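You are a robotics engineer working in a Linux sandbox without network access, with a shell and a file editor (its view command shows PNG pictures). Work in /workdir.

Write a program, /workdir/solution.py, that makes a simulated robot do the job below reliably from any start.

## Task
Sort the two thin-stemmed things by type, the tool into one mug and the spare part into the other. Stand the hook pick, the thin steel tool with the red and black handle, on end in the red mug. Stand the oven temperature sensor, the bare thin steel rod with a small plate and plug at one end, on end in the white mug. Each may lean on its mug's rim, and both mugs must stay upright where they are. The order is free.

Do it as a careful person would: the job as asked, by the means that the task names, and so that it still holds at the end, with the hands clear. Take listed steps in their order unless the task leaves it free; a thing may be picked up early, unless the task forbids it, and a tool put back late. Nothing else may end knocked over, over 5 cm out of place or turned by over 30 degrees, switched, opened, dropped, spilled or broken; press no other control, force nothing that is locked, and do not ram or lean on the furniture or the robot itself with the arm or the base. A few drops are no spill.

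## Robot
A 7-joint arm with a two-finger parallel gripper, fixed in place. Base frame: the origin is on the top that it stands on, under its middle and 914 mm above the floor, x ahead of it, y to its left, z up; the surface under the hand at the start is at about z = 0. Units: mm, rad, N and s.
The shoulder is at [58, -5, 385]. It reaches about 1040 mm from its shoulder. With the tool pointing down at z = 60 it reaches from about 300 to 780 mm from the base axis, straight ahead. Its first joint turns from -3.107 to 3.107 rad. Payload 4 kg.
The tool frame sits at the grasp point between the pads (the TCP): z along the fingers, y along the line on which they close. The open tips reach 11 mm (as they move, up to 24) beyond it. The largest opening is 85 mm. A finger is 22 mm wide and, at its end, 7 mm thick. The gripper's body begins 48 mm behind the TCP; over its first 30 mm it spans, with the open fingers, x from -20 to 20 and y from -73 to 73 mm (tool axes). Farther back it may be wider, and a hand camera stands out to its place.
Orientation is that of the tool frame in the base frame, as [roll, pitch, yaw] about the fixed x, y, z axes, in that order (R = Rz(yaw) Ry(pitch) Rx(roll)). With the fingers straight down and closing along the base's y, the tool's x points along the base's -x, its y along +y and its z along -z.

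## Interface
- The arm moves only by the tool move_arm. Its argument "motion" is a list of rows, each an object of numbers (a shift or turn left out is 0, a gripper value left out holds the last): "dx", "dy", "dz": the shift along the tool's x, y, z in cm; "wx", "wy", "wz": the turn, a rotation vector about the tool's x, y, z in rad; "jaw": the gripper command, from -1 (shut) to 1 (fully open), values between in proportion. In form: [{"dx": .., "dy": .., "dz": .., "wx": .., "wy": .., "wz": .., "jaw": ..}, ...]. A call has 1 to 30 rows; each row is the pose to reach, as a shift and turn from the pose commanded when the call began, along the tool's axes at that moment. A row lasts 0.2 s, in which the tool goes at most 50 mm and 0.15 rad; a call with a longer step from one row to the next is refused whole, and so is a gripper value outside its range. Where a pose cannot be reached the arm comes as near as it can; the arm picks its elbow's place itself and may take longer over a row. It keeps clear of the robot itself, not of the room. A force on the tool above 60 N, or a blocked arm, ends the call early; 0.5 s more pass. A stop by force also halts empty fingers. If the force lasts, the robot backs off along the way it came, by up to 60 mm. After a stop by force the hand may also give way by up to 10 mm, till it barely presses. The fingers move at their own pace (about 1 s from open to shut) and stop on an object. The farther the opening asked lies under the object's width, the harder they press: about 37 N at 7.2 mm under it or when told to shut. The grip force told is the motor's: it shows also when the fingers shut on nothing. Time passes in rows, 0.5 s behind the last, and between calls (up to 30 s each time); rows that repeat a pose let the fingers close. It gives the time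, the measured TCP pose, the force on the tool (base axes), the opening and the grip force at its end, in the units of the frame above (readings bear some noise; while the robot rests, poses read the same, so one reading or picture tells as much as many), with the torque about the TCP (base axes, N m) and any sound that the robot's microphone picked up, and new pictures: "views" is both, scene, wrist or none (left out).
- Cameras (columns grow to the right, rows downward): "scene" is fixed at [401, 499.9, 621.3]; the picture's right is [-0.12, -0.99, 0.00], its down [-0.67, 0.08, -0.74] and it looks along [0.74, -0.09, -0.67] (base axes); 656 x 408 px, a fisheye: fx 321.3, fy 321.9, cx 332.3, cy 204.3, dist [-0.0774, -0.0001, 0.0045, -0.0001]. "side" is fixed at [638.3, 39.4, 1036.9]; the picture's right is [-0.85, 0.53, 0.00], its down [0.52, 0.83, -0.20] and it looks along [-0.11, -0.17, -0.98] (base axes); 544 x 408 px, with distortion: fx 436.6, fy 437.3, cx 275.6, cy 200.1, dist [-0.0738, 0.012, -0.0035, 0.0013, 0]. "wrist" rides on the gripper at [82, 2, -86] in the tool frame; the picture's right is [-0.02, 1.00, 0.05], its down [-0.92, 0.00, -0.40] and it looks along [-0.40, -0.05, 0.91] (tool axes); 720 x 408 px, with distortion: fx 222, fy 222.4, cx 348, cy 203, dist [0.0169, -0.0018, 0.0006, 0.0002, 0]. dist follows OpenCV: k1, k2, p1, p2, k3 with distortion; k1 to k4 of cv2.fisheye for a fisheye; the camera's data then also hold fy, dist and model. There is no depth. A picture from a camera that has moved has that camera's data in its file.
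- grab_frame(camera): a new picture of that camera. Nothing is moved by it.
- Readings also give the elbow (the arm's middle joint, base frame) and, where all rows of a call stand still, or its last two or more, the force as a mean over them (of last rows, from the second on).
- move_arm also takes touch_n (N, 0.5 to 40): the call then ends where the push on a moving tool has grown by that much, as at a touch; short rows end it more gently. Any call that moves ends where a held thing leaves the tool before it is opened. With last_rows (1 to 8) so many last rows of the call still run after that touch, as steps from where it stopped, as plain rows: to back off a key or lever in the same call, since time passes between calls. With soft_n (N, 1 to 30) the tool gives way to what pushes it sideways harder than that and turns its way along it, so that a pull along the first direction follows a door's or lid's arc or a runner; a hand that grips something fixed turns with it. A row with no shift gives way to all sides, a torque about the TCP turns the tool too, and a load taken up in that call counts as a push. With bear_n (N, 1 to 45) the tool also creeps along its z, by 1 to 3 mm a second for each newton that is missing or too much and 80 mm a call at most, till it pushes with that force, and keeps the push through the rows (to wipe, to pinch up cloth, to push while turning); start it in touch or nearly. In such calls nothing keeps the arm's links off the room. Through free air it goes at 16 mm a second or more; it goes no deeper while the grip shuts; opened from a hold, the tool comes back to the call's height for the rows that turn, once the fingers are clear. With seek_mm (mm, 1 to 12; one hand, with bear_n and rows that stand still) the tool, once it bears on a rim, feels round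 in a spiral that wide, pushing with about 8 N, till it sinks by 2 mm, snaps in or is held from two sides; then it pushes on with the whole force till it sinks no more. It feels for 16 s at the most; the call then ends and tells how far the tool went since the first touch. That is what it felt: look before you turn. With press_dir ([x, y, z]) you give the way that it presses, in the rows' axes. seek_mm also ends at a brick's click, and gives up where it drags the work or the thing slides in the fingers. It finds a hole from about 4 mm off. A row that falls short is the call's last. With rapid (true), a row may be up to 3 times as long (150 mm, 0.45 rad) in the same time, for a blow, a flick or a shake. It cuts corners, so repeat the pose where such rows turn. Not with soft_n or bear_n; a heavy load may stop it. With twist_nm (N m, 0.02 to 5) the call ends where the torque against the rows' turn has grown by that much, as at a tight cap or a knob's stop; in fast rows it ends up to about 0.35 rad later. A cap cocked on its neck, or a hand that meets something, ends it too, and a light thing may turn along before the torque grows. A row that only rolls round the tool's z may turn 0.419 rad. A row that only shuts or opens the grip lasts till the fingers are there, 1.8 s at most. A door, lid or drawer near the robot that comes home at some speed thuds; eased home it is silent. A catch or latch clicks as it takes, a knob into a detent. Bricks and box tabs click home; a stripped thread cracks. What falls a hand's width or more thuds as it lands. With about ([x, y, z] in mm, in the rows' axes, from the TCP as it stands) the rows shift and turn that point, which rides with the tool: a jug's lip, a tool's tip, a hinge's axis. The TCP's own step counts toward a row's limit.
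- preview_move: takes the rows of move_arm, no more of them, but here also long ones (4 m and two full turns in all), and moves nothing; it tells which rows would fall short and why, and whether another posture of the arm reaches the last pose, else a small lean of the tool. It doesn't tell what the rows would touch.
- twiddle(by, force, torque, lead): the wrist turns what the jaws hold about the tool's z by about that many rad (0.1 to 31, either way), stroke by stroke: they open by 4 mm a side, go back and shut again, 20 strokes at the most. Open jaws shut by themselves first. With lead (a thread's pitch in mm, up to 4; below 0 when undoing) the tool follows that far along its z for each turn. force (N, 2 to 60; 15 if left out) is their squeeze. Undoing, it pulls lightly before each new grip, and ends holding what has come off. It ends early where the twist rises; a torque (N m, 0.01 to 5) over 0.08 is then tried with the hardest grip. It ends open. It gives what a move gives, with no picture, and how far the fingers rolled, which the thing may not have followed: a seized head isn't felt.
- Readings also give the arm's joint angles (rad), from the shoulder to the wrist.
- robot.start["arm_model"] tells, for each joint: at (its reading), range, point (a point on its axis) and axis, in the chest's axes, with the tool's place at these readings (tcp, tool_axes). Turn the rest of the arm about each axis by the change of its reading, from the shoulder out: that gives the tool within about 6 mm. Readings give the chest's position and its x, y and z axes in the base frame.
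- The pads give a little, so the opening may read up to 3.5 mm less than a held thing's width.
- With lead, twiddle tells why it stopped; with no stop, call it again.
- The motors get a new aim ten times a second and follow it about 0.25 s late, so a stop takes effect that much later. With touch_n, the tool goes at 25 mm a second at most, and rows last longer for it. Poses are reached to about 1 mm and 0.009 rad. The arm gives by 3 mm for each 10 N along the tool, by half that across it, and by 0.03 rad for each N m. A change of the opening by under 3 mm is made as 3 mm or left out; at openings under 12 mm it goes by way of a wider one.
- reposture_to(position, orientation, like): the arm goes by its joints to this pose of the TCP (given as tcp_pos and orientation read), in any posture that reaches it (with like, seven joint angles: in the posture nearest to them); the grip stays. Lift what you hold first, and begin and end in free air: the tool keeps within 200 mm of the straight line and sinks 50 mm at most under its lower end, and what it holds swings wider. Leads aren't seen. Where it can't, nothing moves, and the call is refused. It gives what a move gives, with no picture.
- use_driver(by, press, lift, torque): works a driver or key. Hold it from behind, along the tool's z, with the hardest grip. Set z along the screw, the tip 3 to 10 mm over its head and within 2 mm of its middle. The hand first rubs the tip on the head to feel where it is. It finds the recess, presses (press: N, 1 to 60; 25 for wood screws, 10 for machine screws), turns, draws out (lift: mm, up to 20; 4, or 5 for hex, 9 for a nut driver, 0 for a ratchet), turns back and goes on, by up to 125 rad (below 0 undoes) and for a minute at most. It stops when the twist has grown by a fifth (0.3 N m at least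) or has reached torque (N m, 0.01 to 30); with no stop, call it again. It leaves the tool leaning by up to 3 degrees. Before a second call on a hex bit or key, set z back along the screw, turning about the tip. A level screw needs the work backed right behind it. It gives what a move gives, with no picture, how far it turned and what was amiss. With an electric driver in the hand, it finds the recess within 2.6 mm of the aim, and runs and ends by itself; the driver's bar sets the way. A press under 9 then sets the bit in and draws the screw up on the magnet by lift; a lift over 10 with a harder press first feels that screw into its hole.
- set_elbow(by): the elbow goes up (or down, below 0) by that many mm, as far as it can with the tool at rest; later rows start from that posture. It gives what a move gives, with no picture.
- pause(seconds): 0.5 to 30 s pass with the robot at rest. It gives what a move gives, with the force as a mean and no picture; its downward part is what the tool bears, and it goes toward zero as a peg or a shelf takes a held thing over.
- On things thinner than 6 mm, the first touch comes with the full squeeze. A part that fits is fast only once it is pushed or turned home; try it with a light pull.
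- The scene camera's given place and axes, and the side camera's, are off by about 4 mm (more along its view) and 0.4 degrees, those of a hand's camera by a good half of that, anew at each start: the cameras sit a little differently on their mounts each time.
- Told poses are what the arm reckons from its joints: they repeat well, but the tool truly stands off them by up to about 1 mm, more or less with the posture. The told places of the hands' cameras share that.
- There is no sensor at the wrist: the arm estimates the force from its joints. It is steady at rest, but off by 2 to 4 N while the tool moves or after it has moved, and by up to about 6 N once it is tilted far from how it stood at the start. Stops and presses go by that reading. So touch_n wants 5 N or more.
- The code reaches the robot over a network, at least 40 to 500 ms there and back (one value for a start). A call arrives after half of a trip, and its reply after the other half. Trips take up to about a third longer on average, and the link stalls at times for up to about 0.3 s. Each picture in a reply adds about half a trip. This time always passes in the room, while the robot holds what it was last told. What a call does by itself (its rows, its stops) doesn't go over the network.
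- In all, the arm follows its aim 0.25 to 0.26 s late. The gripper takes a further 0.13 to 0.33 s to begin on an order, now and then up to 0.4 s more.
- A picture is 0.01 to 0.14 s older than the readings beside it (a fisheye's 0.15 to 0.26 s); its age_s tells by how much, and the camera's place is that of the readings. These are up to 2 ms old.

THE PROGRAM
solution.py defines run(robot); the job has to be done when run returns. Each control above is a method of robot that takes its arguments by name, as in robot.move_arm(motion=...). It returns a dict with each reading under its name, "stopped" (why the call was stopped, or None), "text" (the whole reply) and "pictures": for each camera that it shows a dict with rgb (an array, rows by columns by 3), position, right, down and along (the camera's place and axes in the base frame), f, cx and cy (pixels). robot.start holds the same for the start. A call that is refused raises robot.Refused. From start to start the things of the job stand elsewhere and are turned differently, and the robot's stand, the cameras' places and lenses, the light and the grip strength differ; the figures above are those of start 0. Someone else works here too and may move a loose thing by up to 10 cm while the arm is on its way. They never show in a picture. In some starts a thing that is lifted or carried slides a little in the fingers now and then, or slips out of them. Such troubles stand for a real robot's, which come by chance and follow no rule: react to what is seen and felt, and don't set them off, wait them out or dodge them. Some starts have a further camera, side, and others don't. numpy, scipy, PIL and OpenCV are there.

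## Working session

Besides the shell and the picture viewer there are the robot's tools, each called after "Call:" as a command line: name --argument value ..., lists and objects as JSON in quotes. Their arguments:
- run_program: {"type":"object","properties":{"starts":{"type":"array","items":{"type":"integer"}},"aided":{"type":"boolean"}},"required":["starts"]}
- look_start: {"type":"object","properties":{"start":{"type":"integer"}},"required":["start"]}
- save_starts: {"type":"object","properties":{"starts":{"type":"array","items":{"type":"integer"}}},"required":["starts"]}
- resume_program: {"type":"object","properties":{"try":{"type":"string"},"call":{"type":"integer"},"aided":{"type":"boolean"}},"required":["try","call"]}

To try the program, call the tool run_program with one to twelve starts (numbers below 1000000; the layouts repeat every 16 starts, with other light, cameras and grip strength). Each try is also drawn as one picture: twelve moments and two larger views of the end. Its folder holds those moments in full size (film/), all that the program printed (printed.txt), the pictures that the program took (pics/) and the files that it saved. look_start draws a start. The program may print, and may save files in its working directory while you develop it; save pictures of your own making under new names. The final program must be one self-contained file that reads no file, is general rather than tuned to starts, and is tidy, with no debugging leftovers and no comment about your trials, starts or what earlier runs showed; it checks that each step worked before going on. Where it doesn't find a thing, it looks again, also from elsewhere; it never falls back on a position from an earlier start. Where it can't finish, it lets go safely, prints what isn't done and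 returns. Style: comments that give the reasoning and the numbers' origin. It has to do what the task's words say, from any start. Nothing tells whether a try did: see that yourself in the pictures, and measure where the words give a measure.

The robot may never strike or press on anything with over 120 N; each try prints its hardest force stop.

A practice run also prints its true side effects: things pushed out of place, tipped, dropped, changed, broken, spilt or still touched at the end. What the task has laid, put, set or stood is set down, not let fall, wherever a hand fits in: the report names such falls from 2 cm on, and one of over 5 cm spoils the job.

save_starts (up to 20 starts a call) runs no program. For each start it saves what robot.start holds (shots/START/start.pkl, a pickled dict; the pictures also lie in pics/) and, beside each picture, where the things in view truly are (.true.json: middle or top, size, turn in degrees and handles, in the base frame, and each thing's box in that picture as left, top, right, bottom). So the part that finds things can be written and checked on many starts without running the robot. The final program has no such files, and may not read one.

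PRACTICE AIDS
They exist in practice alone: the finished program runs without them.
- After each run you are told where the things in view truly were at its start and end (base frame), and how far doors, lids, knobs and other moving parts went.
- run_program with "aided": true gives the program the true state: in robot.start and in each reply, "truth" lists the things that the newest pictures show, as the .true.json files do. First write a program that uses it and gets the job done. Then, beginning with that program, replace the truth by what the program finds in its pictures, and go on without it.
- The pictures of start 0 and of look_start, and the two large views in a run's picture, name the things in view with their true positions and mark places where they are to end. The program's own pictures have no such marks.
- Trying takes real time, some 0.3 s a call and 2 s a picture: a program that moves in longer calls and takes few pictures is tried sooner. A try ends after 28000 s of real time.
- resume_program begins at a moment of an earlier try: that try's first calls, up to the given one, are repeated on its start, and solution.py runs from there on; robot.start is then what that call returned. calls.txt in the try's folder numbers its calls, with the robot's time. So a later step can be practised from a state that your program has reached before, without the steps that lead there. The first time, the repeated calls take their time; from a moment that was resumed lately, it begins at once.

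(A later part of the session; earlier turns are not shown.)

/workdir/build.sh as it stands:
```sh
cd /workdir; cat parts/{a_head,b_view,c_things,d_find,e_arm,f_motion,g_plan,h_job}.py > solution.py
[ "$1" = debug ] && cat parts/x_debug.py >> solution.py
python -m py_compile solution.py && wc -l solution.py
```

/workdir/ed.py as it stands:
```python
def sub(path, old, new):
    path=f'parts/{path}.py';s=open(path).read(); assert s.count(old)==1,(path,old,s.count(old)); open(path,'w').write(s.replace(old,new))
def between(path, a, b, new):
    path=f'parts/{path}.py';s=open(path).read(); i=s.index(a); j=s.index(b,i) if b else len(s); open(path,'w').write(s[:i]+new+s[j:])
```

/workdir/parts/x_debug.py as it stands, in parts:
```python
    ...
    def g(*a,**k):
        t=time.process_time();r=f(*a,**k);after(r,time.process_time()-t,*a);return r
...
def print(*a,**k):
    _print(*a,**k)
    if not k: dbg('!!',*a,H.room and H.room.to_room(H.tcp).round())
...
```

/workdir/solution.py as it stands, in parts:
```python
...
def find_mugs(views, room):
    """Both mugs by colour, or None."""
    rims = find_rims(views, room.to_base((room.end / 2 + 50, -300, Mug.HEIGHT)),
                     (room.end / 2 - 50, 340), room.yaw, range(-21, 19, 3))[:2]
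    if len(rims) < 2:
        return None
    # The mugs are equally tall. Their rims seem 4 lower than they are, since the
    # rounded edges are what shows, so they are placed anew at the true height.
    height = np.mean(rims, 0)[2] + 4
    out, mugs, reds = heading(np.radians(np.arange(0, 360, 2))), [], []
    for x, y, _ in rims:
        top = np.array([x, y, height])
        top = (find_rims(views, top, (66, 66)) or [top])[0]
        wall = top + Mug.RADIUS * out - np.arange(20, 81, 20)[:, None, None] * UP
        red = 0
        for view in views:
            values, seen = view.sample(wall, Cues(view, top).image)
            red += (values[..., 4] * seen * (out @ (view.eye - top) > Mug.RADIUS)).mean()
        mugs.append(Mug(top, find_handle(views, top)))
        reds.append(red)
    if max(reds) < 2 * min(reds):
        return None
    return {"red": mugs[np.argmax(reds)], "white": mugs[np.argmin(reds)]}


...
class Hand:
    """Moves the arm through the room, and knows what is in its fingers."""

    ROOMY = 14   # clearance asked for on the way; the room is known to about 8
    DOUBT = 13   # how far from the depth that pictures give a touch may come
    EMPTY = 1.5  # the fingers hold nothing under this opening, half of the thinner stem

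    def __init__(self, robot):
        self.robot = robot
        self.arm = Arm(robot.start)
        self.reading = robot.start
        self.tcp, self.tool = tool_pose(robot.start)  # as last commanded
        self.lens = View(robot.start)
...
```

```bash
cd /workdir && cat parts/h_job.py
```

```text
# ------------------------------------------------------------------- the job

# The survey's eyes in the room's axes, and the stretch of counter that each one
# looks at. Places along the counter that are below 0 count back from its end.
SURVEY = [((400, -140, 470), (200, 650)), ((450, 140, 470), (300, 950)),
          ((-170, 120, 460), (400, -1)), ((-200, -200, 430), (450, -1))]


class Job:
    """Every attempt starts from what is seen and felt, so one can follow any setback."""

    def __init__(self, robot):
        self.hand = Hand(robot)
        self.room = None
        self.surveyed = False
        self.leads = {}     # for each thing, the survey's poses until they are followed up
        self.taken = None   # the Grip, the View and the hold as the fingers last shut
        self.drawn = False  # whether the last shift was a slide
        self.to_do = [SENSOR, PICK]

    def find_room(self):
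        """Find the counter's front edge, drawing the hand back if it does not show."""
        hand, views = self.hand, [self.hand.lens]
        while not (edge := find_front_edge(views, 0)):
            if len(views) > 2:
                raise Setback("the counter's edge was not found")
            hand.glide(hand.tcp - 80 * unit(hand.tcp * (1, 1, 0)) + 15 * UP)
            views.append(hand.look())
        self.room = hand.room = Room(*edge)

    def overlook(self, eye, stretch):
        """A view of a stretch of the counter, given as in SURVEY."""
        room = self.room
        along, first, last = (u + room.end * (u < 0) for u in (eye[0], *stretch))
        top = np.c_[tuple(combos(np.linspace(first, last, 5), np.linspace(-560, 0, 5), 0))]
        return self.hand.look_from(room.to_base((along, *eye[1:])), room.to_base(top))

    def survey(self):
        """Measure the counter and the mugs, and find the things and what else is there."""
        room, views = self.room, []
        for eye, stretch in SURVEY:
            views.append(self.overlook(eye, stretch))
            room.end = find_counter_end(views, room) or room.end
        mugs = find_mugs(views, room)
        if not mugs:
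            raise Setback("the two mugs were not found")
        room.mugs = mugs
        # Until the fingers have felt the top, the rims tell its height.
        room.raise_by(0 if self.taken else mugs["red"].top[2] - Mug.HEIGHT - room.height)
        if edge := find_front_edge(views, room.height):
            room.place(*edge, room.height)
        room.end = find_counter_end(views, room) or room.end
        room.fill(map_clutter(views, room))
        self.surveyed = True
        for thing in self.to_do:
            self.leads[thing] = find_leads(views, thing, room)
            if thing not in room.things or room.things[thing].lies:
                room.things[thing] = self.leads[thing][0]  # to keep the fingers off it

    def follow_up(self, thing, lead):
        """Tells if the thing lies near that pose, and notes where. Two views have
        to agree, since a likeness on something taller shifts with the eye."""
        room, margin = self.room, 40 * heading(np.arange(4) * np.pi / 2)
        for _ in range(3):
            around = np.vstack(lead.at(np.linspace(0, thing.length, 5))[:, None] + margin)
            view = self.hand.look_from(lead.at(80) + room.axes @ (-40, 70, 250), around, 30)
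            score, pose = fit_lying(view, thing, room, lead)
            middle = pose.at(np.linspace(20, 125, 8))
            off_mugs = min(post_distance(middle, mug.top, 30).min() for mug in room.mugs.values())
            if score < 0.35 or off_mugs < 0:  # half of what a fair match scores
                return False
            if pose.apart(lead) < 20:
                room.things[thing] = pose
                return True
            lead = pose
        return False

    def locate(self, thing):
        """Tells if the thing lies where it was last, or else where a survey shows it."""
        if thing not in self.leads:
            if self.follow_up(thing, self.room.things[thing]):
                return True
            self.survey()
        for lead in self.leads.pop(thing):
            if self.follow_up(thing, lead):
                self.room.unmap(thing, lead)
                self.room.unmap(thing, self.room.things[thing])
                return True
        return False

    def take(self, thing, ways):
        """Pick the thing up in the best of the ways."""
        hand, room, pose = self.hand, self.room, self.room.things[thing]
        costs, grips, postures = zip(*ways)
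        hand.jaws(Grip.AGAPE)
        grip = grips[hand.go(np.array(postures), costs)]

        # Someone may have moved it meanwhile, and from here its place is measured best.
        # The hand's shadow dulls the match, so less is asked of it.
        if shows_head(hand, grip, HOVER):
            score, seen = fit_lying(hand.look(), thing, room, pose)
            if score < 0.2 or seen.apart(pose) > 15:
                raise Astray(f"the {thing.name} is not where it was")
            pose = room.things[thing] = seen
        (tcp, tool), down = tool_for(pose, grip.hold, grip.roll), grip.down(pose)
        hand.jaws(grip.opening)
        depth = hand.lower(tcp, tool, down)
        if abs(depth) < hand.DOUBT:
            if grip.roll:  # the lower finger rises as it closes, so it is set down again
                hand.jaws(grip.width + 5)
                hand.glide(hand.tcp + 9 * down, step=1, touch_n=6)
            hand.jaws(0)
        view = hand.look()
        # The touch tells the top's height better than the pictures did. After one good
        # grip a touch can only lower it, since a finger may come down on something.
        room.raise_by(min((view.tcp - tcp)[2], 0 if self.taken else hand.DOUBT))
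        if not hand.EMPTY < hand.reading["width"] < grip.width + 4:
            hand.jaws(grip.opening)
            hand.glide(tcp - HOVER * down)
            raise Astray(f"the fingers missed the {thing.name}")

        pose = room.things.pop(thing)
        centred = view.tool * (1, 0, 1)  # the pads have pushed it to the middle between them
        hold = Pose((pose.foot - view.tcp) @ centred, unit(pose.axis @ centred))
        hand.load, self.taken = (thing, hold), (grip, view, hold)
        # An end may lie under the range's raised top, and is drawn out first.
        under = room.to_room(pose.at([0, thing.length]))[:, 0].max() + 10 - (room.end - room.JUT)
        if under > 0:
            hand.glide(hand.tcp + room.axes @ (-under, 0, 4), step=5, touch_n=9)
        hand.glide(hand.tcp - HOVER * down, step=10)

    def lay_down(self, free=None):
        """Lay the load where it can be taken better."""
        hand, (thing, hold), grip = self.hand, self.hand.load, self.taken[0]
        free = free or free_spots(hand, thing, standing_grips(hand, thing))
        spots, postures, costs = plan_lay_down(hand, grip, hold, free, hand.posture)
        pose = thing.lying(*spots[hand.go(postures, costs)], self.room.height)
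        (tcp, tool), down = tool_for(pose, hold, grip.roll), grip.down(pose)
        hand.lower(tcp, tool, down)
        hand.load, self.room.things[thing] = None, pose
        hand.jaws(grip.opening)
        hand.glide(tcp - HOVER * down)

    def draw_out(self, thing, ways):
        """Slide a thing that lies too close to the range for a good grip away from it."""
        hand, pose = self.hand, self.room.things[thing]
        costs, presses, postures = zip(*ways)
        hand.jaws(Press.AGAPE)
        press = presses[hand.go(np.array(postures), costs)]
        down = press.down(pose)
        if hand.lower(*tool_for(pose, press.hold, press.roll), down) > -hand.DOUBT:
            hand.glide(hand.tcp - 50 * heading(self.room.yaw), step=4, touch_n=20)
        hand.glide(hand.tcp - HOVER * down)

    def see_mug(self, colour, offset, then=None):
        """Look at a mug from that offset to its rim, and note where it stands."""
        mug = self.room.mugs[colour]
        other, = (m for m in self.room.mugs.values() if m is not mug)
        for _ in range(3):
            rim = mug.top + 50 * heading(np.arange(12) * np.pi / 6)
            view = self.hand.look_from(mug.top + offset, rim, then=then)
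            tops = [top for top in find_rims([view], mug.top, (111, 111))
                    if np.linalg.norm(top - other.top) > 60]
            if tops and np.linalg.norm(tops[0] - mug.top) < 15:
                mug.top = tops[0]
                return view
            if tops:  # it seems moved, which the next look has to bear out
                mug.top, mug.handle = tops[0], None
        raise Setback(f"the {colour} mug is not where it was")

    def see_hold(self, view):
        """Note how the load sits in the fingers now."""
        grip, before, hold = self.taken
        score, hold = fit_held(before, view, grip.thing, hold)
        if score < 0.2:  # unrelated edges may correlate as much
            raise Setback(f"the {grip.thing.name} has turned in the fingers")
        self.hand.load = grip.thing, hold
        return hold

    def stand(self):
        """Set the load down on its mug's floor and leave it there."""
        hand, (thing, hold) = self.hand, self.hand.load
        postures, _, costs = reach_mug(hand, thing, hold)
        if not len(costs):
            raise Setback(f"the {thing.name} is held wrongly for its mug")
        # The mug is looked at on the way there, from higher up than the hand will be.
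        then = postures[np.argmin(costs + hand.travel(postures, hand.posture))]
        tcp, tool = hand.arm.pose(then)
        aside = (tcp + tool @ hand.eye - self.room.mugs[thing.mug].top) * (0.6, 0.6, 0)
        hold = self.see_hold(self.see_mug(thing.mug, aside + 180 * UP, then))
        for _ in range(4):
            postures, ways, costs = reach_mug(hand, thing, hold)
            lean, roll = ways[hand.go(postures, costs + hand.travel(postures, hand.posture))]
            pose = standing_pose(self.room.mugs[thing.mug], lean)
            tcp, tool = tool_for(pose, hold, roll)
            hold = self.see_hold(hand.look())
            slid = tcp + tool @ hold.at(35) - pose.at(35)
            if np.linalg.norm(slid) < 6:  # within the plan's clearance
                break
        else:
            raise Setback(f"the {thing.name} keeps sliding in the fingers")
        over = tcp - slid + way_out(lean)
        hand.glide(over, tool)
        if hand.lower(tcp - slid, tool, -UP) < -25:  # on the rim it would stop 50 or more short
            hand.glide(over, tool, step=10)
            raise Setback(f"the {thing.name} did not get down to the mug's floor")
        hand.load, self.room.things[thing] = None, pose
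        hand.jaws(LET_GO)
        hand.glide(hand.tcp - BACK_OFF * tool[:, 2], step=8)

    def stands(self, thing):
        """Tells if two views show the thing's stem leaning out of its mug at one place."""
        votes = []
        for side in np.radians([55, 125, -10, 190, 90, 20]):  # the roomy front side first
            view = self.see_mug(thing.mug, 110 * heading(self.room.yaw + side) + 280 * UP)
            mug = self.room.mugs[thing.mug]
            votes.append(stem_votes(view, thing, mug.top))
            if len(votes) > 1:
                agreed = ndimage.gaussian_filter1d(np.sort(votes, 0)[-2], 1.5, mode="wrap")
                if agreed.max() > 0.42:  # a clear stem scores about 1, stray edges a third of that
                    self.room.things[thing] = standing_pose(mug, np.radians(agreed.argmax()))
                    return True
        return False

    def attempt(self, thing):
        """Take the thing one step on. Tells if it then stands in its mug."""
        if self.hand.load:
            self.lay_down()
        if not self.surveyed:
            self.survey()
        if not self.locate(thing):
            if self.stands(thing):
                return True
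            raise Setback(f"the {thing.name} was not found")
        to_mug = standing_grips(self.hand, thing)
        if not to_mug:
            raise Setback(f"there is no room for the hand at the {thing.mug} mug")
        if ways := plan_standing_grip(self.hand, thing, to_mug):
            self.take(thing, ways)
            self.stand()
            return self.stands(thing)
        free, presses = free_spots(self.hand, thing, to_mug), plan_press(self.hand, thing)
        # A bite under the stem's radius hardly holds it, so it is tried only after a slide.
        least_bite = thing.stem if presses and not self.drawn else 1.0
        ways = plan_shifting_grip(self.hand, thing, free, least_bite)
        self.drawn = not ways
        if ways:
            self.take(thing, ways)
            self.lay_down(free)
        elif presses:
            self.draw_out(thing, presses)
        else:
            raise Setback(f"the fingers cannot get at the {thing.name}")
        return False

    def work(self):
        """Go on until both things stand, or until more attempts seem hopeless."""
        self.find_room()
        patience = 40  # a smooth job uses 3
        while self.to_do and patience > 0:
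            thing, patience = self.to_do[0], patience - 1
            other = PICK if thing is SENSOR else SENSOR
            try:
                if self.attempt(thing):
                    self.to_do.remove(thing)
                    # The first thing has to have outlasted the work on the second.
                    if not self.to_do and not self.stands(other):
                        self.to_do.append(other)
            except Astray as setback:
                print(f"Looking again: {setback}.")
            except Setback as setback:
                print(f"Starting over: {setback}.")
                self.surveyed, patience = False, patience - 3
                self.to_do.reverse()  # the other thing may be what is in the way

    def let_go(self):
        """Set what could not be laid down on whatever is under the hand."""
        hand, above = self.hand, self.hand.tcp
        hand.load = None
        hand.glide(np.r_[above[:2], self.room.height], step=5, touch_n=7)
        hand.jaws(Grip.AGAPE)
        hand.glide(above)

    def leave(self):
        """End with empty fingers, high up in front of the counter."""
        for put_down in (self.lay_down, self.let_go):
            if self.hand.load:
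                with contextlib.suppress(Setback):
                    put_down()
        if self.room:
            self.overlook(*SURVEY[1])


def run(robot):
    job = Job(robot)
    for step in (job.work, job.leave):
        try:
            step()
        except (Setback, robot.Refused) as reason:
            print(f"Stopped: {reason}.")
    for thing in job.to_do:
        print(f"Not done: the {thing.name} is not seen standing in the {thing.mug} mug.")
```

```bash
cd /workdir && python - <<'E'
from ed import *
sub('d_find', "Their rims seem 4 lower than they are", "Their rims seem 2 lower than they are")
sub('d_find', "height = np.mean(rims, 0)[2] + 4", "height = np.mean(rims, 0)[2] + 2")
sub('f_motion', "    DOUBT = 13   # how far from the depth that pictures give a touch may come",
 "    DOUBT = 15   # how far from the depth that pictures give a touch may come")
E
bash build.sh && awk 'length>100' solution.py; python -m pyflakes solution.py 2>&1 | head; grep -n -i "debug\|truth\|open(\|pickle\|imwrite" solution.py; cp solution.py good_v5.py; rm -rf parts_bak7; cp -r parts parts_bak7; diff good_v4.py solution.py | grep -c '^[<>]'
```

```text
1606 solution.py
python3.13: No module named pyflakes
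81
```

Call:
run_program --starts '[480000,480001,480002,480003,480004,480005,480006,480007]'

```text
start 480000: the program ran to its end; ended at 292 s after 118 calls; force stops 0; side effects: none; picture: runs/048_start480000/film.png
truly, at the start (base frame, mm): hook pick middle [660.0, -227.0, 10.0], turned -84.0 degrees; mug middle [489.0, 14.0, 47.0], turned -177.0 degrees; oven temperature sensor middle [861.0, -187.0, 6.0], turned -93.0 degrees; mug middle [466.0, -107.0, 47.0], turned -72.0 degrees; driver chuck middle [573.0, 32.0, 198.0], turned to -0.0 degrees (shut 0.0, open 360.0); direction switch middle [654.0, 56.0, 174.0], slid to -4.0 (shut -4.0, open 4.0); impact driver middle [654.0, 52.0, 140.0], turned -166.0 degrees
truly, at the end (base frame, mm): hook pick middle [471.0, 25.0, 108.0], turned 164.0 degrees; mug middle [489.0, 14.0, 47.0], turned -177.0 degrees; oven temperature sensor middle [432.0, -89.0, 89.0], turned 0.0 degrees; mug middle [466.0, -107.0, 47.0], turned -72.0 degrees; driver chuck middle [573.0, 32.0, 198.0], turned to -0.0 degrees (shut 0.0, open 360.0); direction switch middle [654.0, 56.0, 174.0], slid to -4.0 (shut -4.0, open 4.0); driver trigger middle [635.0, 48.0, 155.0], slid to -0.0 (shut 0.0, open 7.0); impact driver middle [654.0, 52.0, 140.0], turned -166.0 degrees
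truly, parts that move: driver chuck turns from 0 (shut) to 360 (open) degrees: -0 at the start, -0 to -0 on the way, -0 at the end; direction switch slides from -4 (shut) to 4 (open) mm: -4 at the start, -4 to -4 on the way, -4 at the end; driver trigger slides from 0 (shut) to 7 (open) mm: -0 at the start, -0 to -0 on the way, -0 at the end; microwave start key slides from 0 (shut) to 2 (open) mm: -0 at the start, -0 to -0 on the way, -0 at the end; microwave nine key slides from 0 (shut) to 2 (open) mm: -0 at the start, -0 to -0 on the way, -0 at the end; microwave six key slides from 0 (shut) to 2 (open) mm: -0 at the start, -0 to -0 on the way, -0 at the end; microwave zero key slides from 0 (shut) to 2 (open) mm: -0 at the start, -0 to -0 on the way, -0 at the end; microwave eight key slides from 0 (shut) to 2 (open) mm: -0 at the start, -0 to -0 on the way, -0 at the end

start 480001: the program ran to its end; ended at 546 s after 208 calls; force stops 0; side effects: none; picture: runs/048_start480001/film.png
truly, at the start (base frame, mm): hook pick middle [591.0, -237.0, 7.0], turned -75.0 degrees; mug middle [470.0, 67.0, 44.0], turned -167.0 degrees; oven temperature sensor middle [769.0, -226.0, 3.0], turned 68.0 degrees; mug middle [458.0, -78.0, 44.0], turned 59.0 degrees; driver chuck middle [554.0, -16.0, 195.0], turned to -0.0 degrees (shut 0.0, open 360.0); direction switch middle [622.0, 35.0, 171.0], slid to -4.0 (shut -4.0, open 4.0); driver trigger middle [608.0, 20.0, 152.0], slid to -0.0 (shut 0.0, open 7.0); impact driver middle [624.0, 31.0, 137.0], turned -146.0 degrees; battery pack middle [628.0, 34.0, 17.0], turned -146.0 degrees; range knob middle [661.0, -73.0, 11.0], turned -142.0 degrees; battery pack release button middle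 [674.0, 65.0, 24.0], turned to -0.0 degrees (shut 0.0, open 14.0); knob bezel middle [695.0, 1.0, 1.0], turned -132.0 degrees; range knob middle [738.0, -53.0, 11.0], turned 136.0 degrees
truly, at the end (base frame, mm): hook pick middle [474.0, 37.0, 105.0], turned -121.0 degrees; mug middle [470.0, 67.0, 44.0], turned -167.0 degrees; oven temperature sensor middle [440.0, -121.0, 88.0], turned 59.0 degrees; mug middle [458.0, -78.0, 44.0], turned 59.0 degrees; driver chuck middle [554.0, -16.0, 195.0], turned to -0.0 degrees (shut 0.0, open 360.0); direction switch middle [622.0, 35.0, 171.0], slid to -4.0 (shut -4.0, open 4.0); driver trigger middle [608.0, 20.0, 152.0], slid to -0.0 (shut 0.0, open 7.0); impact driver middle [624.0, 31.0, 137.0], turned -146.0 degrees; battery pack middle [628.0, 34.0, 17.0], turned -146.0 degrees; battery pack release button middle [674.0, 65.0, 24.0], turned to -0.0 degrees (shut 0.0, open 14.0)
truly, parts that move: driver chuck turns from 0 (shut) to 360 (open) degrees: -0 at the start, -0 to -0 on the way, -0 at the end; direction switch slides from -4 (shut) to 4 (open) mm: -4 at the start, -4 to -4 on the way, -4 at the end; driver trigger slides from 0 (shut) to 7 (open) mm: -0 at the start, -0 to -0 on the way, -0 at the end; battery pack release button turns from 0 (shut) to 14 (open) degrees: -0 at the start, -0 to -0 on the way, -0 at the end; microwave start key slides from 0 (shut) to 2 (open) mm: -0 at the start, -0 to -0 on the way, -0 at the end; microwave nine key slides from 0 (shut) to 2 (open) mm: -0 at the start, -0 to -0 on the way, -0 at the end; microwave zero key slides from 0 (shut) to 2 (open) mm: -0 at the start, -0 to -0 on the way, -0 at the end; pliers handle turns from 0 (shut) to 32 (open) degrees: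 0 at the start, 0 to 0 on the way, 0 at the end
Looking again: the oven temperature sensor slipped out of the fingers.
Looking again: a move ended early: the held thing left the tool; the commanded pose is now the measured one.
Looking again: the oven temperature sensor slipped out of the fingers.
Looking again: the oven temperature sensor slipped out of the fingers.
Looking again: the oven temperature sensor slipped out of the fingers.
Looking again: the hook pick slipped out of the fingers.

start 480002: the program ran to its end; ended at 401 s after 164 calls; force stops 0; side effects: none; picture: runs/048_start480002/film.png
truly, at the start (base frame, mm): hook pick middle [697.0, -147.0, 9.0], turned -58.0 degrees; mug middle [511.0, 90.0, 47.0], turned -14.0 degrees; oven temperature sensor middle [799.0, -269.0, 5.0], turned 104.0 degrees; mug middle [482.0, -141.0, 47.0], turned -51.0 degrees; driver chuck middle [619.0, 60.0, 197.0], turned to -0.0 degrees (shut 0.0, open 360.0); driver trigger middle [669.0, 102.0, 154.0], slid to -0.0 (shut 0.0, open 7.0); impact driver middle [683.0, 115.0, 140.0], turned -139.0 degrees; milk frother middle [355.0, -416.0, 168.0], turned 158.0 degrees; range knob middle [744.0, -22.0, 14.0], turned -138.0 degrees; battery pack middle [687.0, 118.0, 19.0], turned -139.0 degrees; electric corkscrew middle [266.0, -399.0, 164.0], turned -145.0 degrees
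truly, at the end (base frame, mm): hook pick middle [478.0, 62.0, 109.0], turned -116.0 degrees; mug middle [511.0, 90.0, 47.0], turned -14.0 degrees; oven temperature sensor middle [449.0, -145.0, 88.0], turned 45.0 degrees; mug middle [482.0, -141.0, 47.0], turned -51.0 degrees; driver chuck middle [619.0, 60.0, 197.0], turned to -0.0 degrees (shut 0.0, open 360.0); direction switch middle [681.0, 118.0, 173.0], slid to -4.0 (shut -4.0, open 4.0); driver trigger middle [669.0, 102.0, 154.0], slid to -0.0 (shut 0.0, open 7.0); impact driver middle [683.0, 115.0, 140.0], turned -139.0 degrees
truly, parts that move: driver chuck turns from 0 (shut) to 360 (open) degrees: -0 at the start, -0 to -0 on the way, -0 at the end; driver trigger slides from 0 (shut) to 7 (open) mm: -0 at the start, -0 to -0 on the way, -0 at the end; corkscrew button slides from 0 (shut) to 2 (open) mm: -0 at the start, -0 to -0 on the way, -0 at the end; battery pack release button turns from 0 (shut) to 14 (open) degrees: -0 at the start, -0 to -0 on the way, -0 at the end; direction switch slides from -4 (shut) to 4 (open) mm: -4 at the start, -4 to -4 on the way, -4 at the end; pliers handle turns from 0 (shut) to 32 (open) degrees: -0 at the start, -0 to -0 on the way, -0 at the end; microwave start key slides from 0 (shut) to 2 (open) mm: -0 at the start, -0 to -0 on the way, -0 at the end; microwave nine key slides from 0 (shut) to 2 (open) mm: -0 at the start, -0 to -0 on the way, -0 at the end
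Looking again: the hook pick slipped out of the fingers.
Looking again: the hook pick slipped out of the fingers.

start 480003: the program ran to its end; ended at 522 s after 217 calls; force stops 0; side effects: none; picture: runs/048_start480003/film.png
truly, at the start (base frame, mm): hook pick middle [679.0, -197.0, 8.0], turned -88.0 degrees; mug middle [520.0, 67.0, 45.0], turned -120.0 degrees; oven temperature sensor middle [826.0, -271.0, 4.0], turned 94.0 degrees; mug middle [472.0, -145.0, 45.0], turned -143.0 degrees; driver chuck middle [599.0, 91.0, 196.0], turned to -0.0 degrees (shut 0.0, open 360.0); driver trigger middle [664.0, 84.0, 153.0], slid to -0.0 (shut 0.0, open 7.0); impact driver middle [683.0, 82.0, 139.0], turned 174.0 degrees; range knob middle [718.0, -30.0, 12.0], turned -158.0 degrees; battery pack middle [687.0, 82.0, 18.0], turned 174.0 degrees; battery pack release button middle [743.0, 76.0, 25.0], turned to -0.0 degrees (shut 0.0, open 14.0); milk frother middle [320.0, -458.0, 167.0], turned -171.0 degrees
truly, at the end (base frame, mm): hook pick middle [511.0, 115.0, 105.0], turned 118.0 degrees; mug middle [520.0, 67.0, 45.0], turned -120.0 degrees; oven temperature sensor middle [463.0, -151.0, 88.0], turned 31.0 degrees; mug middle [472.0, -145.0, 45.0], turned -143.0 degrees; driver chuck middle [599.0, 91.0, 196.0], turned to -0.0 degrees (shut 0.0, open 360.0); direction switch middle [684.0, 86.0, 172.0], slid to -4.0 (shut -4.0, open 4.0); driver trigger middle [664.0, 84.0, 153.0], slid to -0.0 (shut 0.0, open 7.0); impact driver middle [683.0, 82.0, 139.0], turned 174.0 degrees
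truly, parts that move: driver chuck turns from 0 (shut) to 360 (open) degrees: -0 at the start, -0 to -0 on the way, -0 at the end; driver trigger slides from 0 (shut) to 7 (open) mm: -0 at the start, -0 to -0 on the way, -0 at the end; battery pack release button turns from 0 (shut) to 14 (open) degrees: -0 at the start, -0 to -0 on the way, -0 at the end; direction switch slides from -4 (shut) to 4 (open) mm: -4 at the start, -4 to -4 on the way, -4 at the end; microwave start key slides from 0 (shut) to 2 (open) mm: -0 at the start, -0 to -0 on the way, -0 at the end; microwave nine key slides from 0 (shut) to 2 (open) mm: -0 at the start, -0 to -0 on the way, -0 at the end; microwave six key slides from 0 (shut) to 2 (open) mm: -0 at the start, -0 to -0 on the way, -0 at the end; microwave zero key slides from 0 (shut) to 2 (open) mm: -0 at the start, -0 to -0 on the way, -0 at the end
Looking again: the oven temperature sensor is not where it was.
Starting over: the two mugs were not found.
Looking again: the hook pick slipped out of the fingers.
Looking again: the oven temperature sensor slipped out of the fingers.

start 480004: the program ran to its end; ended at 461 s after 193 calls; force stops 0; side effects: none; picture: runs/048_start480004/film.png
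truly, at the start (base frame, mm): hook pick middle [296.0, -499.0, 9.0], turned -130.0 degrees; mug middle [291.0, -214.0, 47.0], turned 150.0 degrees; oven temperature sensor middle [343.0, -635.0, 5.0], turned -140.0 degrees; mug middle [151.0, -344.0, 47.0], turned 146.0 degrees; driver chuck middle [400.0, -191.0, 197.0], turned to 0.0 degrees (shut 0.0, open 360.0); direction switch middle [449.0, -260.0, 173.0], slid to -4.0 (shut -4.0, open 4.0); driver trigger middle [435.0, -246.0, 154.0], slid to -0.0 (shut 0.0, open 7.0); impact driver middle [445.0, -262.0, 140.0], turned 123.0 degrees; battery pack middle [448.0, -266.0, 19.0], turned 123.0 degrees; range knob middle [442.0, -397.0, 13.0], turned -164.0 degrees
truly, at the end (base frame, mm): hook pick middle [294.0, -190.0, 110.0], turned 108.0 degrees; mug middle [291.0, -214.0, 47.0], turned 150.0 degrees; oven temperature sensor middle [142.0, -370.0, 89.0], turned 30.0 degrees; mug middle [151.0, -344.0, 47.0], turned 146.0 degrees; driver chuck middle [400.0, -191.0, 197.0], turned to 0.0 degrees (shut 0.0, open 360.0); direction switch middle [449.0, -260.0, 173.0], slid to -4.0 (shut -4.0, open 4.0); driver trigger middle [435.0, -246.0, 154.0], slid to -0.0 (shut 0.0, open 7.0); impact driver middle [445.0, -262.0, 140.0], turned 123.0 degrees
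truly, parts that move: driver chuck turns from 0 (shut) to 360 (open) degrees: 0 at the start, 0 to 0 on the way, 0 at the end; direction switch slides from -4 (shut) to 4 (open) mm: -4 at the start, -4 to -4 on the way, -4 at the end; driver trigger slides from 0 (shut) to 7 (open) mm: -0 at the start, -0 to -0 on the way, -0 at the end; battery pack release button turns from 0 (shut) to 14 (open) degrees: -0 at the start, -0 to -0 on the way, -0 at the end; pliers handle turns from 0 (shut) to 32 (open) degrees: -0 at the start, -0 to -0 on the way, -0 at the end; pan drawer slides from 0 (shut) to 400 (open) mm: 0 at the start, 0 to 0 on the way, 0 at the end; frother button slides from 0 (shut) to 2 (open) mm: -0 at the start, -0 to -0 on the way, -0 at the end; corkscrew button slides from 0 (shut) to 2 (open) mm: -0 at the start, -0 to -0 on the way, -0 at the end
Looking again: the oven temperature sensor slipped out of the fingers.
Looking again: a move ended early: the held thing left the tool; the commanded pose is now the measured one.
Looking again: the oven temperature sensor slipped out of the fingers.
Looking again: the oven temperature sensor slipped out of the fingers.
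Looking again: the hook pick slipped out of the fingers.
Looking again: the hook pick slipped out of the fingers.

start 480005: the program ran to its end; ended at 374 s after 137 calls; force stops 0; side effects: none; picture: runs/048_start480005/film.png
truly, at the start (base frame, mm): hook pick middle [679.0, -111.0, 6.0], turned -73.0 degrees; mug middle [507.0, 116.0, 44.0], turned -39.0 degrees; oven temperature sensor middle [834.0, -134.0, 2.0], turned -104.0 degrees; mug middle [496.0, -100.0, 44.0], turned 121.0 degrees; driver chuck middle [554.0, 147.0, 194.0], turned to -0.0 degrees (shut 0.0, open 360.0); driver trigger middle [618.0, 155.0, 151.0], slid to -0.0 (shut 0.0, open 7.0); direction switch middle [638.0, 161.0, 170.0], slid to -4.0 (shut -4.0, open 4.0); impact driver middle [638.0, 157.0, 137.0], turned -173.0 degrees; milk frother middle [361.0, -384.0, 165.0], turned 173.0 degrees; battery pack middle [642.0, 158.0, 16.0], turned -173.0 degrees; range knob middle [753.0, 21.0, 11.0], turned -113.0 degrees; battery pack release button middle [698.0, 165.0, 23.0], turned to -0.0 degrees (shut 0.0, open 14.0)
truly, at the end (base frame, mm): hook pick middle [462.0, 105.0, 106.0], turned -142.0 degrees; mug middle [506.0, 117.0, 44.0], turned -36.0 degrees; oven temperature sensor middle [479.0, -128.0, 87.0], turned 15.0 degrees; mug middle [496.0, -100.0, 44.0], turned 121.0 degrees; driver chuck middle [554.0, 147.0, 194.0], turned to -0.0 degrees (shut 0.0, open 360.0); direction switch middle [638.0, 161.0, 170.0], slid to -4.0 (shut -4.0, open 4.0); driver trigger middle [618.0, 155.0, 151.0], slid to -0.0 (shut 0.0, open 7.0); impact driver middle [638.0, 157.0, 137.0], turned -173.0 degrees
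truly, parts that move: driver chuck turns from 0 (shut) to 360 (open) degrees: -0 at the start, -0 to -0 on the way, -0 at the end; driver trigger slides from 0 (shut) to 7 (open) mm: -0 at the start, -0 to -0 on the way, -0 at the end; direction switch slides from -4 (shut) to 4 (open) mm: -4 at the start, -4 to -4 on the way, -4 at the end; battery pack release button turns from 0 (shut) to 14 (open) degrees: -0 at the start, -0 to -0 on the way, -0 at the end; microwave start key slides from 0 (shut) to 2 (open) mm: -0 at the start, -0 to -0 on the way, -0 at the end; microwave nine key slides from 0 (shut) to 2 (open) mm: -0 at the start, -0 to -0 on the way, -0 at the end; microwave zero key slides from 0 (shut) to 2 (open) mm: -0 at the start, -0 to -0 on the way, -0 at the end; microwave six key slides from 0 (shut) to 2 (open) mm: -0 at the start, -0 to -0 on the way, -0 at the end
Looking again: the oven temperature sensor slipped out of the fingers.
Looking again: the oven temperature sensor is not where it was.

start 480006: the program ran to its end; ended at 613 s after 254 calls; force stops 0; side effects: none; picture: runs/048_start480006/film.png
truly, at the start (base frame, mm): hook pick middle [607.0, -252.0, 9.0], turned -93.0 degrees; mug middle [449.0, 52.0, 46.0], turned 118.0 degrees; oven temperature sensor middle [699.0, -297.0, 4.0], turned 67.0 degrees; mug middle [390.0, -101.0, 46.0], turned 159.0 degrees; driver chuck middle [542.0, -40.0, 197.0], turned to -0.0 degrees (shut 0.0, open 360.0); direction switch middle [607.0, 14.0, 173.0], slid to -4.0 (shut -4.0, open 4.0); driver trigger middle [593.0, -1.0, 154.0], slid to -0.0 (shut 0.0, open 7.0); impact driver middle [609.0, 11.0, 139.0], turned -143.0 degrees; battery pack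 middle [612.0, 14.0, 19.0], turned -143.0 degrees; battery pack release button middle [657.0, 47.0, 26.0], turned to -0.0 degrees (shut 0.0, open 14.0)
truly, at the end (base frame, mm): hook pick middle [440.0, 4.0, 108.0], turned -119.0 degrees; mug middle [449.0, 52.0, 46.0], turned 118.0 degrees; oven temperature sensor middle [401.0, -136.0, 85.0], turned 76.0 degrees; mug middle [390.0, -101.0, 46.0], turned 159.0 degrees; driver chuck middle [542.0, -40.0, 197.0], turned to -0.0 degrees (shut 0.0, open 360.0); direction switch middle [607.0, 14.0, 173.0], slid to -4.0 (shut -4.0, open 4.0); driver trigger middle [593.0, -1.0, 154.0], slid to -0.0 (shut 0.0, open 7.0); impact driver middle [609.0, 11.0, 139.0], turned -143.0 degrees
truly, parts that move: driver chuck turns from 0 (shut) to 360 (open) degrees: -0 at the start, -0 to -0 on the way, -0 at the end; direction switch slides from -4 (shut) to 4 (open) mm: -4 at the start, -4 to -4 on the way, -4 at the end; driver trigger slides from 0 (shut) to 7 (open) mm: -0 at the start, -0 to -0 on the way, -0 at the end; battery pack release button turns from 0 (shut) to 14 (open) degrees: -0 at the start, -0 to -0 on the way, -0 at the end; microwave start key slides from 0 (shut) to 2 (open) mm: -0 at the start, -0 to -0 on the way, -0 at the end; microwave nine key slides from 0 (shut) to 2 (open) mm: -0 at the start, -0 to -0 on the way, -0 at the end; microwave six key slides from 0 (shut) to 2 (open) mm: -0 at the start, -0 to -0 on the way, -0 at the end; microwave zero key slides from 0 (shut) to 2 (open) mm: -0 at the start, -0 to -0 on the way, -0 at the end
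Looking again: the oven temperature sensor slipped out of the fingers.
Looking again: the oven temperature sensor slipped out of the fingers.
Looking again: the oven temperature sensor slipped out of the fingers.
Looking again: the oven temperature sensor slipped out of the fingers.
Looking again: the oven temperature sensor slipped out of the fingers.
Looking again: a move ended early: the held thing left the tool; the commanded pose is now the measured one.
Looking again: the oven temperature sensor slipped out of the fingers.

start 480007: the program ran to its end; ended at 590 s after 217 calls; force stops 0; side effects: none; picture: runs/048_start480007/film.png
truly, at the start (base frame, mm): hook pick middle [215.0, -540.0, 3.0], turned -134.0 degrees; mug middle [271.0, -251.0, 40.0], turned 127.0 degrees; oven temperature sensor middle [358.0, -678.0, -1.0], turned 112.0 degrees; mug middle [117.0, -366.0, 40.0], turned 108.0 degrees; driver chuck middle [325.0, -309.0, 191.0], turned to -0.0 degrees (shut 0.0, open 360.0); impact driver middle [405.0, -334.0, 133.0], turned 163.0 degrees; battery pack middle [410.0, -335.0, 13.0], turned 163.0 degrees; battery pack release button middle [463.0, -352.0, 20.0], turned to -0.0 degrees (shut 0.0, open 14.0); range knob middle [410.0, -459.0, 7.0], turned 165.0 degrees; knob bezel middle [453.0, -438.0, -3.0], turned -180.0 degrees; range knob middle [429.0, -550.0, 7.0], turned 105.0 degrees; knob bezel middle [536.0, -461.0, -3.0], turned -140.0 degrees
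truly, at the end (base frame, mm): hook pick middle [263.0, -234.0, 102.0], turned 123.0 degrees; mug middle [271.0, -251.0, 40.0], turned 127.0 degrees; oven temperature sensor middle [99.0, -365.0, 84.0], turned -41.0 degrees; mug middle [117.0, -366.0, 40.0], turned 108.0 degrees; direction switch middle [407.0, -330.0, 167.0], slid to -4.0 (shut -4.0, open 4.0); driver chuck middle [325.0, -309.0, 191.0], turned to -0.0 degrees (shut 0.0, open 360.0); driver trigger middle [387.0, -328.0, 148.0], slid to -0.0 (shut 0.0, open 7.0); impact driver middle [405.0, -334.0, 133.0], turned 163.0 degrees; battery pack release button middle [463.0, -352.0, 20.0], turned to -0.0 degrees (shut 0.0, open 14.0); battery pack middle [410.0, -335.0, 13.0], turned 163.0 degrees
truly, parts that move: driver chuck turns from 0 (shut) to 360 (open) degrees: -0 at the start, -0 to -0 on the way, -0 at the end; battery pack release button turns from 0 (shut) to 14 (open) degrees: -0 at the start, -0 to -0 on the way, -0 at the end; direction switch slides from -4 (shut) to 4 (open) mm: -4 at the start, -4 to -4 on the way, -4 at the end; pliers handle turns from 0 (shut) to 32 (open) degrees: -0 at the start, -0 to -0 on the way, -0 at the end; mixer head turns from 0 (shut) to 45 (open) degrees: -0 at the start, -0 to -0 on the way, -0 at the end; corkscrew button slides from 0 (shut) to 2 (open) mm: -0 at the start, -0 to -0 on the way, -0 at the end; frother button slides from 0 (shut) to 2 (open) mm: -0 at the start, -0 to -0 on the way, -0 at the end; outlet test button slides from 0 (shut) to 2 (open) mm: -0 at the start, -0 to -0 on the way, -0 at the end
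Looking again: the oven temperature sensor is not where it was.
Looking again: the oven temperature sensor slipped out of the fingers.
Starting over: the oven temperature sensor keeps sliding in the fingers.
Looking again: the hook pick slipped out of the fingers.
Looking again: the oven temperature sensor slipped out of the fingers.
```

```bash
cd /workdir && cat sheet.py | head -30; python sheet.py 048; ls runs/048_start480006; head -c 5000 runs/048_start480006/calls.txt; cat raw.py
```

```text
import sys,glob,cv2,numpy as np
pre=sys.argv[1]
ims=[]
for d in sorted(glob.glob(f'runs/{pre}_start*')):
    p=sorted(glob.glob(d+'/pics/*_wrist.png'))[-2]
    im=cv2.imread(p)[20:300,170:550].copy()
    cv2.putText(im,d.split('start')[1],(5,20),0,0.7,(255,0,0),2)
    ims.append(im)
while len(ims)%4: ims.append(np.zeros_like(ims[0]))
cv2.imwrite('v/sheet.png',np.vstack([np.hstack(ims[i:i+4]) for i in range(0,len(ims),4)]))
calls.txt
film
film.png
pics
printed.txt
solution.py
1 2.4 s reposture_to
2 3.4 s move_arm
3 7.9 s reposture_to
4 12.2 s reposture_to
5 13.1 s move_arm
6 15.1 s reposture_to
7 16.0 s move_arm
8 18.4 s reposture_to
9 20.5 s reposture_to
10 21.5 s move_arm
11 35.1 s reposture_to
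12 37.0 s reposture_to
13 38.0 s move_arm
14 67.1 s move_arm
15 69.7 s reposture_to
16 72.3 s reposture_to
17 74.9 s reposture_to
18 77.5 s reposture_to
19 78.4 s move_arm
20 80.8 s move_arm
21 82.7 s move_arm
22 87.7 s move_arm
23 89.6 s move_arm
24 90.5 s move_arm
25 92.2 s move_arm
26 100.9 s reposture_to
27 102.7 s reposture_to
28 104.8 s reposture_to
29 107.0 s reposture_to
30 108.6 s reposture_to
31 109.6 s reposture_to
32 112.2 s reposture_to
33 114.7 s reposture_to
34 116.7 s move_arm
35 121.0 s move_arm
36 122.5 s move_arm
37 123.7 s move_arm
38 126.4 s reposture_to
39 128.2 s reposture_to
40 129.4 s reposture_to
41 130.7 s reposture_to
42 132.4 s reposture_to
43 134.1 s reposture_to
44 135.0 s move_arm
45 138.8 s move_arm
46 141.7 s reposture_to
47 144.4 s reposture_to
48 147.2 s reposture_to
49 148.2 s move_arm
50 150.3 s move_arm
51 152.3 s move_arm
52 156.7 s move_arm
53 158.6 s move_arm
54 159.6 s move_arm
55 161.2 s move_arm
56 164.1 s reposture_to
57 165.1 s reposture_to
58 166.1 s reposture_to
59 167.1 s reposture_to
60 168.3 s reposture_to
61 169.8 s reposture_to
62 170.7 s move_arm
63 174.8 s move_arm
64 177.3 s reposture_to
65 178.5 s reposture_to
66 179.6 s reposture_to
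67 181.3 s reposture_to
68 182.3 s move_arm
69 184.6 s move_arm
70 186.5 s move_arm
71 190.8 s move_arm
72 192.5 s move_arm
73 193.5 s move_arm
74 195.3 s move_arm
75 197.6 s reposture_to
76 198.7 s reposture_to
77 200.5 s reposture_to
78 202.2 s reposture_to
79 203.2 s move_arm
80 207.3 s move_arm
81 210.2 s reposture_to
82 211.7 s reposture_to
83 214.3 s reposture_to
84 215.3 s move_arm
85 217.4 s move_arm
86 219.3 s move_arm
87 223.8 s move_arm
88 225.5 s move_arm
89 226.5 s move_arm
90 228.5 s move_arm
91 230.9 s reposture_to
92 233.2 s reposture_to
93 235.4 s reposture_to
94 236.3 s move_arm
95 240.4 s move_arm
96 242.6 s reposture_to
97 244.8 s reposture_to
98 247.0 s reposture_to
99 247.9 s move_arm
100 250.0 s move_arm
101 252.0 s move_arm
102 256.4 s move_arm
103 258.3 s move_arm
104 259.2 s move_arm
105 261.1 s move_arm
106 264.5 s reposture_to
107 266.6 s reposture_to
108 270.2 s reposture_to
109 273.7 s reposture_to
110 274.7 s move_arm
111 277.8 s reposture_to
112 278.8 s move_arm
113 282.9 s move_arm
114 284.9 s reposture_to
115 286.9 s reposture_to
116 288.9 s reposture_to
117 291.1 s reposture_to
118 292.0 s move_arm
119 294.1 s move_arm
120 296.0 s move_arm
121 300.6 s move_arm
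122 302.5 s move_arm
123 303.4 s move_arm
124 305.3 s move_arm
125 311.1 s reposture_to
126 312.8 s reposture_to
127 315.1 s reposture_to
128 316.1 s reposture_to
129 320.0 s reposture_to
130 320.9 s move_arm
131 324.7 s reposture_to
132 325.7 s move_arm
133 346.5 s move_arm
134 349.6 s reposture_to
135 352.6 s reposture_to
136 353.5 s move_arm
137 355.6 s move_arm
138 357.5 s move_arm
139 361.5 s move_arm
140 363.3 s move_arm
141 364.2 s move_arm
142 365.9 s move_arm
143 369.3 s reposture_to
144 371.3 s reposture_to
145 372.5 s reposture_to
146 373.8 s reposture_to
147 375.5 s reposture_to
148 377.1 s reposture_to
149 380.9 s reposture_to
150 382.9 s move_arm
151 387.4 s move_arm
152 389.0 s move_arm
153 390.1 s move_arm
154 392.5 s reposture_to
155 394.0 s reposture_to
156 395.6 s reposture_to
157 396.8 s reposture_to
158 398.0 s reposture_to
159 399.0 s move_arm
160 402.8 s move_arm
161 405.6 s reposture_to
162 407.1 s reposture_to
163 408.4 s reposture_to
164 409.6 s reposture_to
165 412.2 s reposture_to
166 414.8 s reposture_to
167 415.7 s move_arm
168 417.8 s move_arm
169 419.8 s move_arm
170 424.3 s move_arm
171 426.0 s move_arm
172 427.0 s move_arm
173 428.9 s move_arm
174 431.8 s reposture_to
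175 433.8 s reposture_to
176 435.0 s reposture_to
177 436.5 s reposture_to
178 438.0 s reposture_to
179 439.0 s move_arm
180 442.7 s reposture_to
181 443.6 s move_arm
182 447.4 s move_arm
183 449.5 s reposture_to
184 451.5 s reposture_to
185 453.4 s reposture_to
186 454.4 s move_arm
187 456.6 s move_arm
188 458.6 s move_arm
189 463.1 s move_arm
190 464.8 s move_arm
191 465.7 s move_arm
192 467.4 s move_arm
193 471.8 s reposture_to
194 473.6 s reposture_to
195 475.3 s reposture_to
196 476.2 s move_arm
197 480.7 s reposture_to
198 481.9 s reposture_to
199 483.0 s reposture_to
200 484.3 s reposture_to
201 485.3 s move_arm
202 486.7 s move_arm
203 491.0 s move_arm
204 496.6 s move_arm
205 498.3 s move_arm
206 500.3 s move_arm
207 503.3 s reposture_to
208 504.3 s move_arm
209 509.0 s reposture_to
210 509.9 s move_arm
211 512.8 s reposture_to
212 514.6 s reposture_to
213 515.5 s move_arm
214 520.2 s move_arm
215 523.6 s reposture_to
216 524.8 s reposture_to
217 526.6 s reposture_to
218 527.6 s move_arm
219 529.7 s move_arm
220 531.6 s move_arm
221 535.6 s move_arm
222 537.1 s move_arm
223 539.1 s move_arm
224 540.9 s m"""Views from a clean run's pictures (no log): the tool pose follows from the camera's."""
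import pickle,json,cv2,glob,os,numpy as np
from scipy.spatial.transform import Rotation
def readings(run,ks,width=85):
    n=int(run.split('start')[1]);st=pickle.load(open(f'shots/{n if os.path.exists("shots/"+str(n)) else n%16}/start.pkl','rb'));p0=st['pictures']['wrist']
    T=Rotation.from_euler('xyz',st['orientation']).as_matrix();eye=(np.array(p0['position'])-st['tcp_pos'])@T;ax=np.array([p0[k] for k in('right','down','along')])@T
    f=sorted(glob.glob(f'runs/{run}/pics/*wrist.png'),key=lambda p:int(os.path.basename(p).split('_')[0]))[1:]
    out=[]
    for k in ks:
        pic=json.load(open(f[k][:-3]+'json'));pic['rgb']=cv2.imread(f[k])[...,::-1].copy()
        tool=Rotation.from_matrix(np.array([pic[k] for k in('right','down','along')]).T@ax)
        out.append(dict(pictures={'wrist':pic},tcp_pos=np.array(pic['position'])-tool.apply(eye),orientation=tool.as_euler('xyz'),width=width))
    return st,out
```

View /workdir/v/sheet.png

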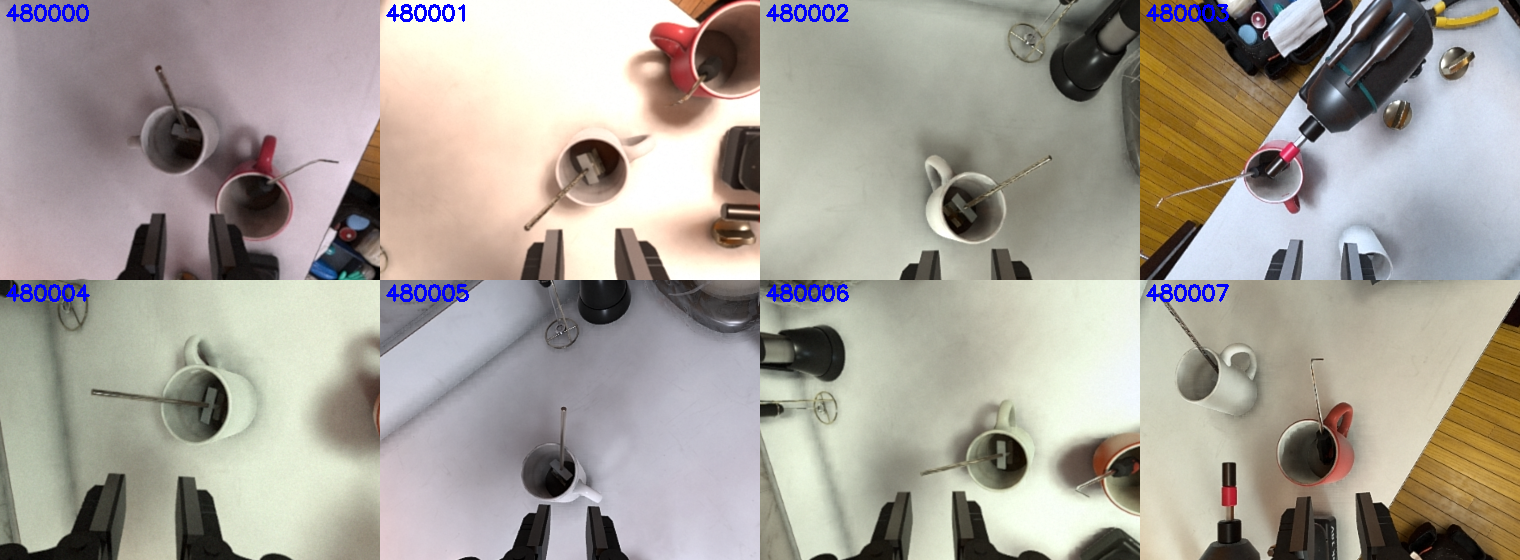

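```bash
cd /workdir && for d in runs/0{36,37,38,42,44,45,48}_start*; do [ -f $d/printed.txt ] && echo -n "${d#runs/}:$(grep -c 'slipped' $d/printed.txt) "; done; echo; ls runs/048_start480006/pics | grep wrist.png | tr '\n' ' '; python - <<'E'
import glob,json,os,cv2,numpy as np
f=sorted(glob.glob('runs/048_start480006/pics/*wrist.png'),key=lambda p:int(os.path.basename(p).split('_')[0]))
ims=[]
for p in f:
    j=json.load(open(p[:-3]+'json'))
    if j['position'][2]<145:
        im=cv2.imread(p)[60:340,190:510].copy();cv2.putText(im,os.path.basename(p)[:3]+' z%.0f'%j['position'][2],(5,20),0,0.6,(255,0,0),2);ims.append(im)
print(len(ims))
while len(ims)%5: ims.append(np.zeros_like(ims[0]))
cv2.imwrite('v/g.png',np.vstack([np.hstack(ims[i:i+5]) for i in range(0,len(ims),5)]))
E
```

```text
036_start320010:0 037_start320010:0 037_start5026:0 038_start320010:1 038_start44:0 038_start5004:0 038_start5026:0 038_start5029:0 042_start320020:0 042_start320021:3 042_start320022:0 042_start320023:0 042_start320024:0 042_start320025:0 042_start320026:0 042_start320027:0 042_start320028:2 042_start320029:0 042_start320030:1 042_start320031:3 044_start320023:0 044_start640000:4 044_start640001:0 044_start640002:0 044_start640003:3 044_start640004:0 044_start640005:4 044_start640006:0 044_start640007:2 045_start640008:0 045_start640009:1 045_start640010:0 045_start640011:0 045_start640012:0 045_start640013:6 045_start640014:0 045_start640015:1 048_start480000:0 048_start480001:5 048_start480002:2 048_start480003:2 048_start480004:5 048_start480005:1 048_start480006:6 048_start480007:3 
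000_wrist.png 002_wrist.png 006_wrist.png 009_wrist.png 013_wrist.png 017_wrist.png 026_wrist.png 033_wrist.png 058_wrist.png 065_wrist.png 071_wrist.png 081_wrist.png 088_wrist.png 094_wrist.png 101_wrist.png 107_wrist.png 112_wrist.png 118_wrist.png 124_wrist.png 130_wrist.png 137_wrist.png 139_wrist.png 146_wrist.png 152_wrist.png 160_wrist.png 162_wrist.png 167_wrist.png 172_wrist.png 192_wrist.png 201_wrist.png 206_wrist.png 214_wrist.png 216_wrist.png 221_wrist.png 227_wrist.png 232_wrist.png 238_wrist.png 245_wrist.png 248_wrist.png 251_wrist.png 256_wrist.png 264_wrist.png 272_wrist.png 276_wrist.png 284_wrist.png 287_wrist.png 290_wrist.png 292_wrist.png 295_wrist.png 13
```

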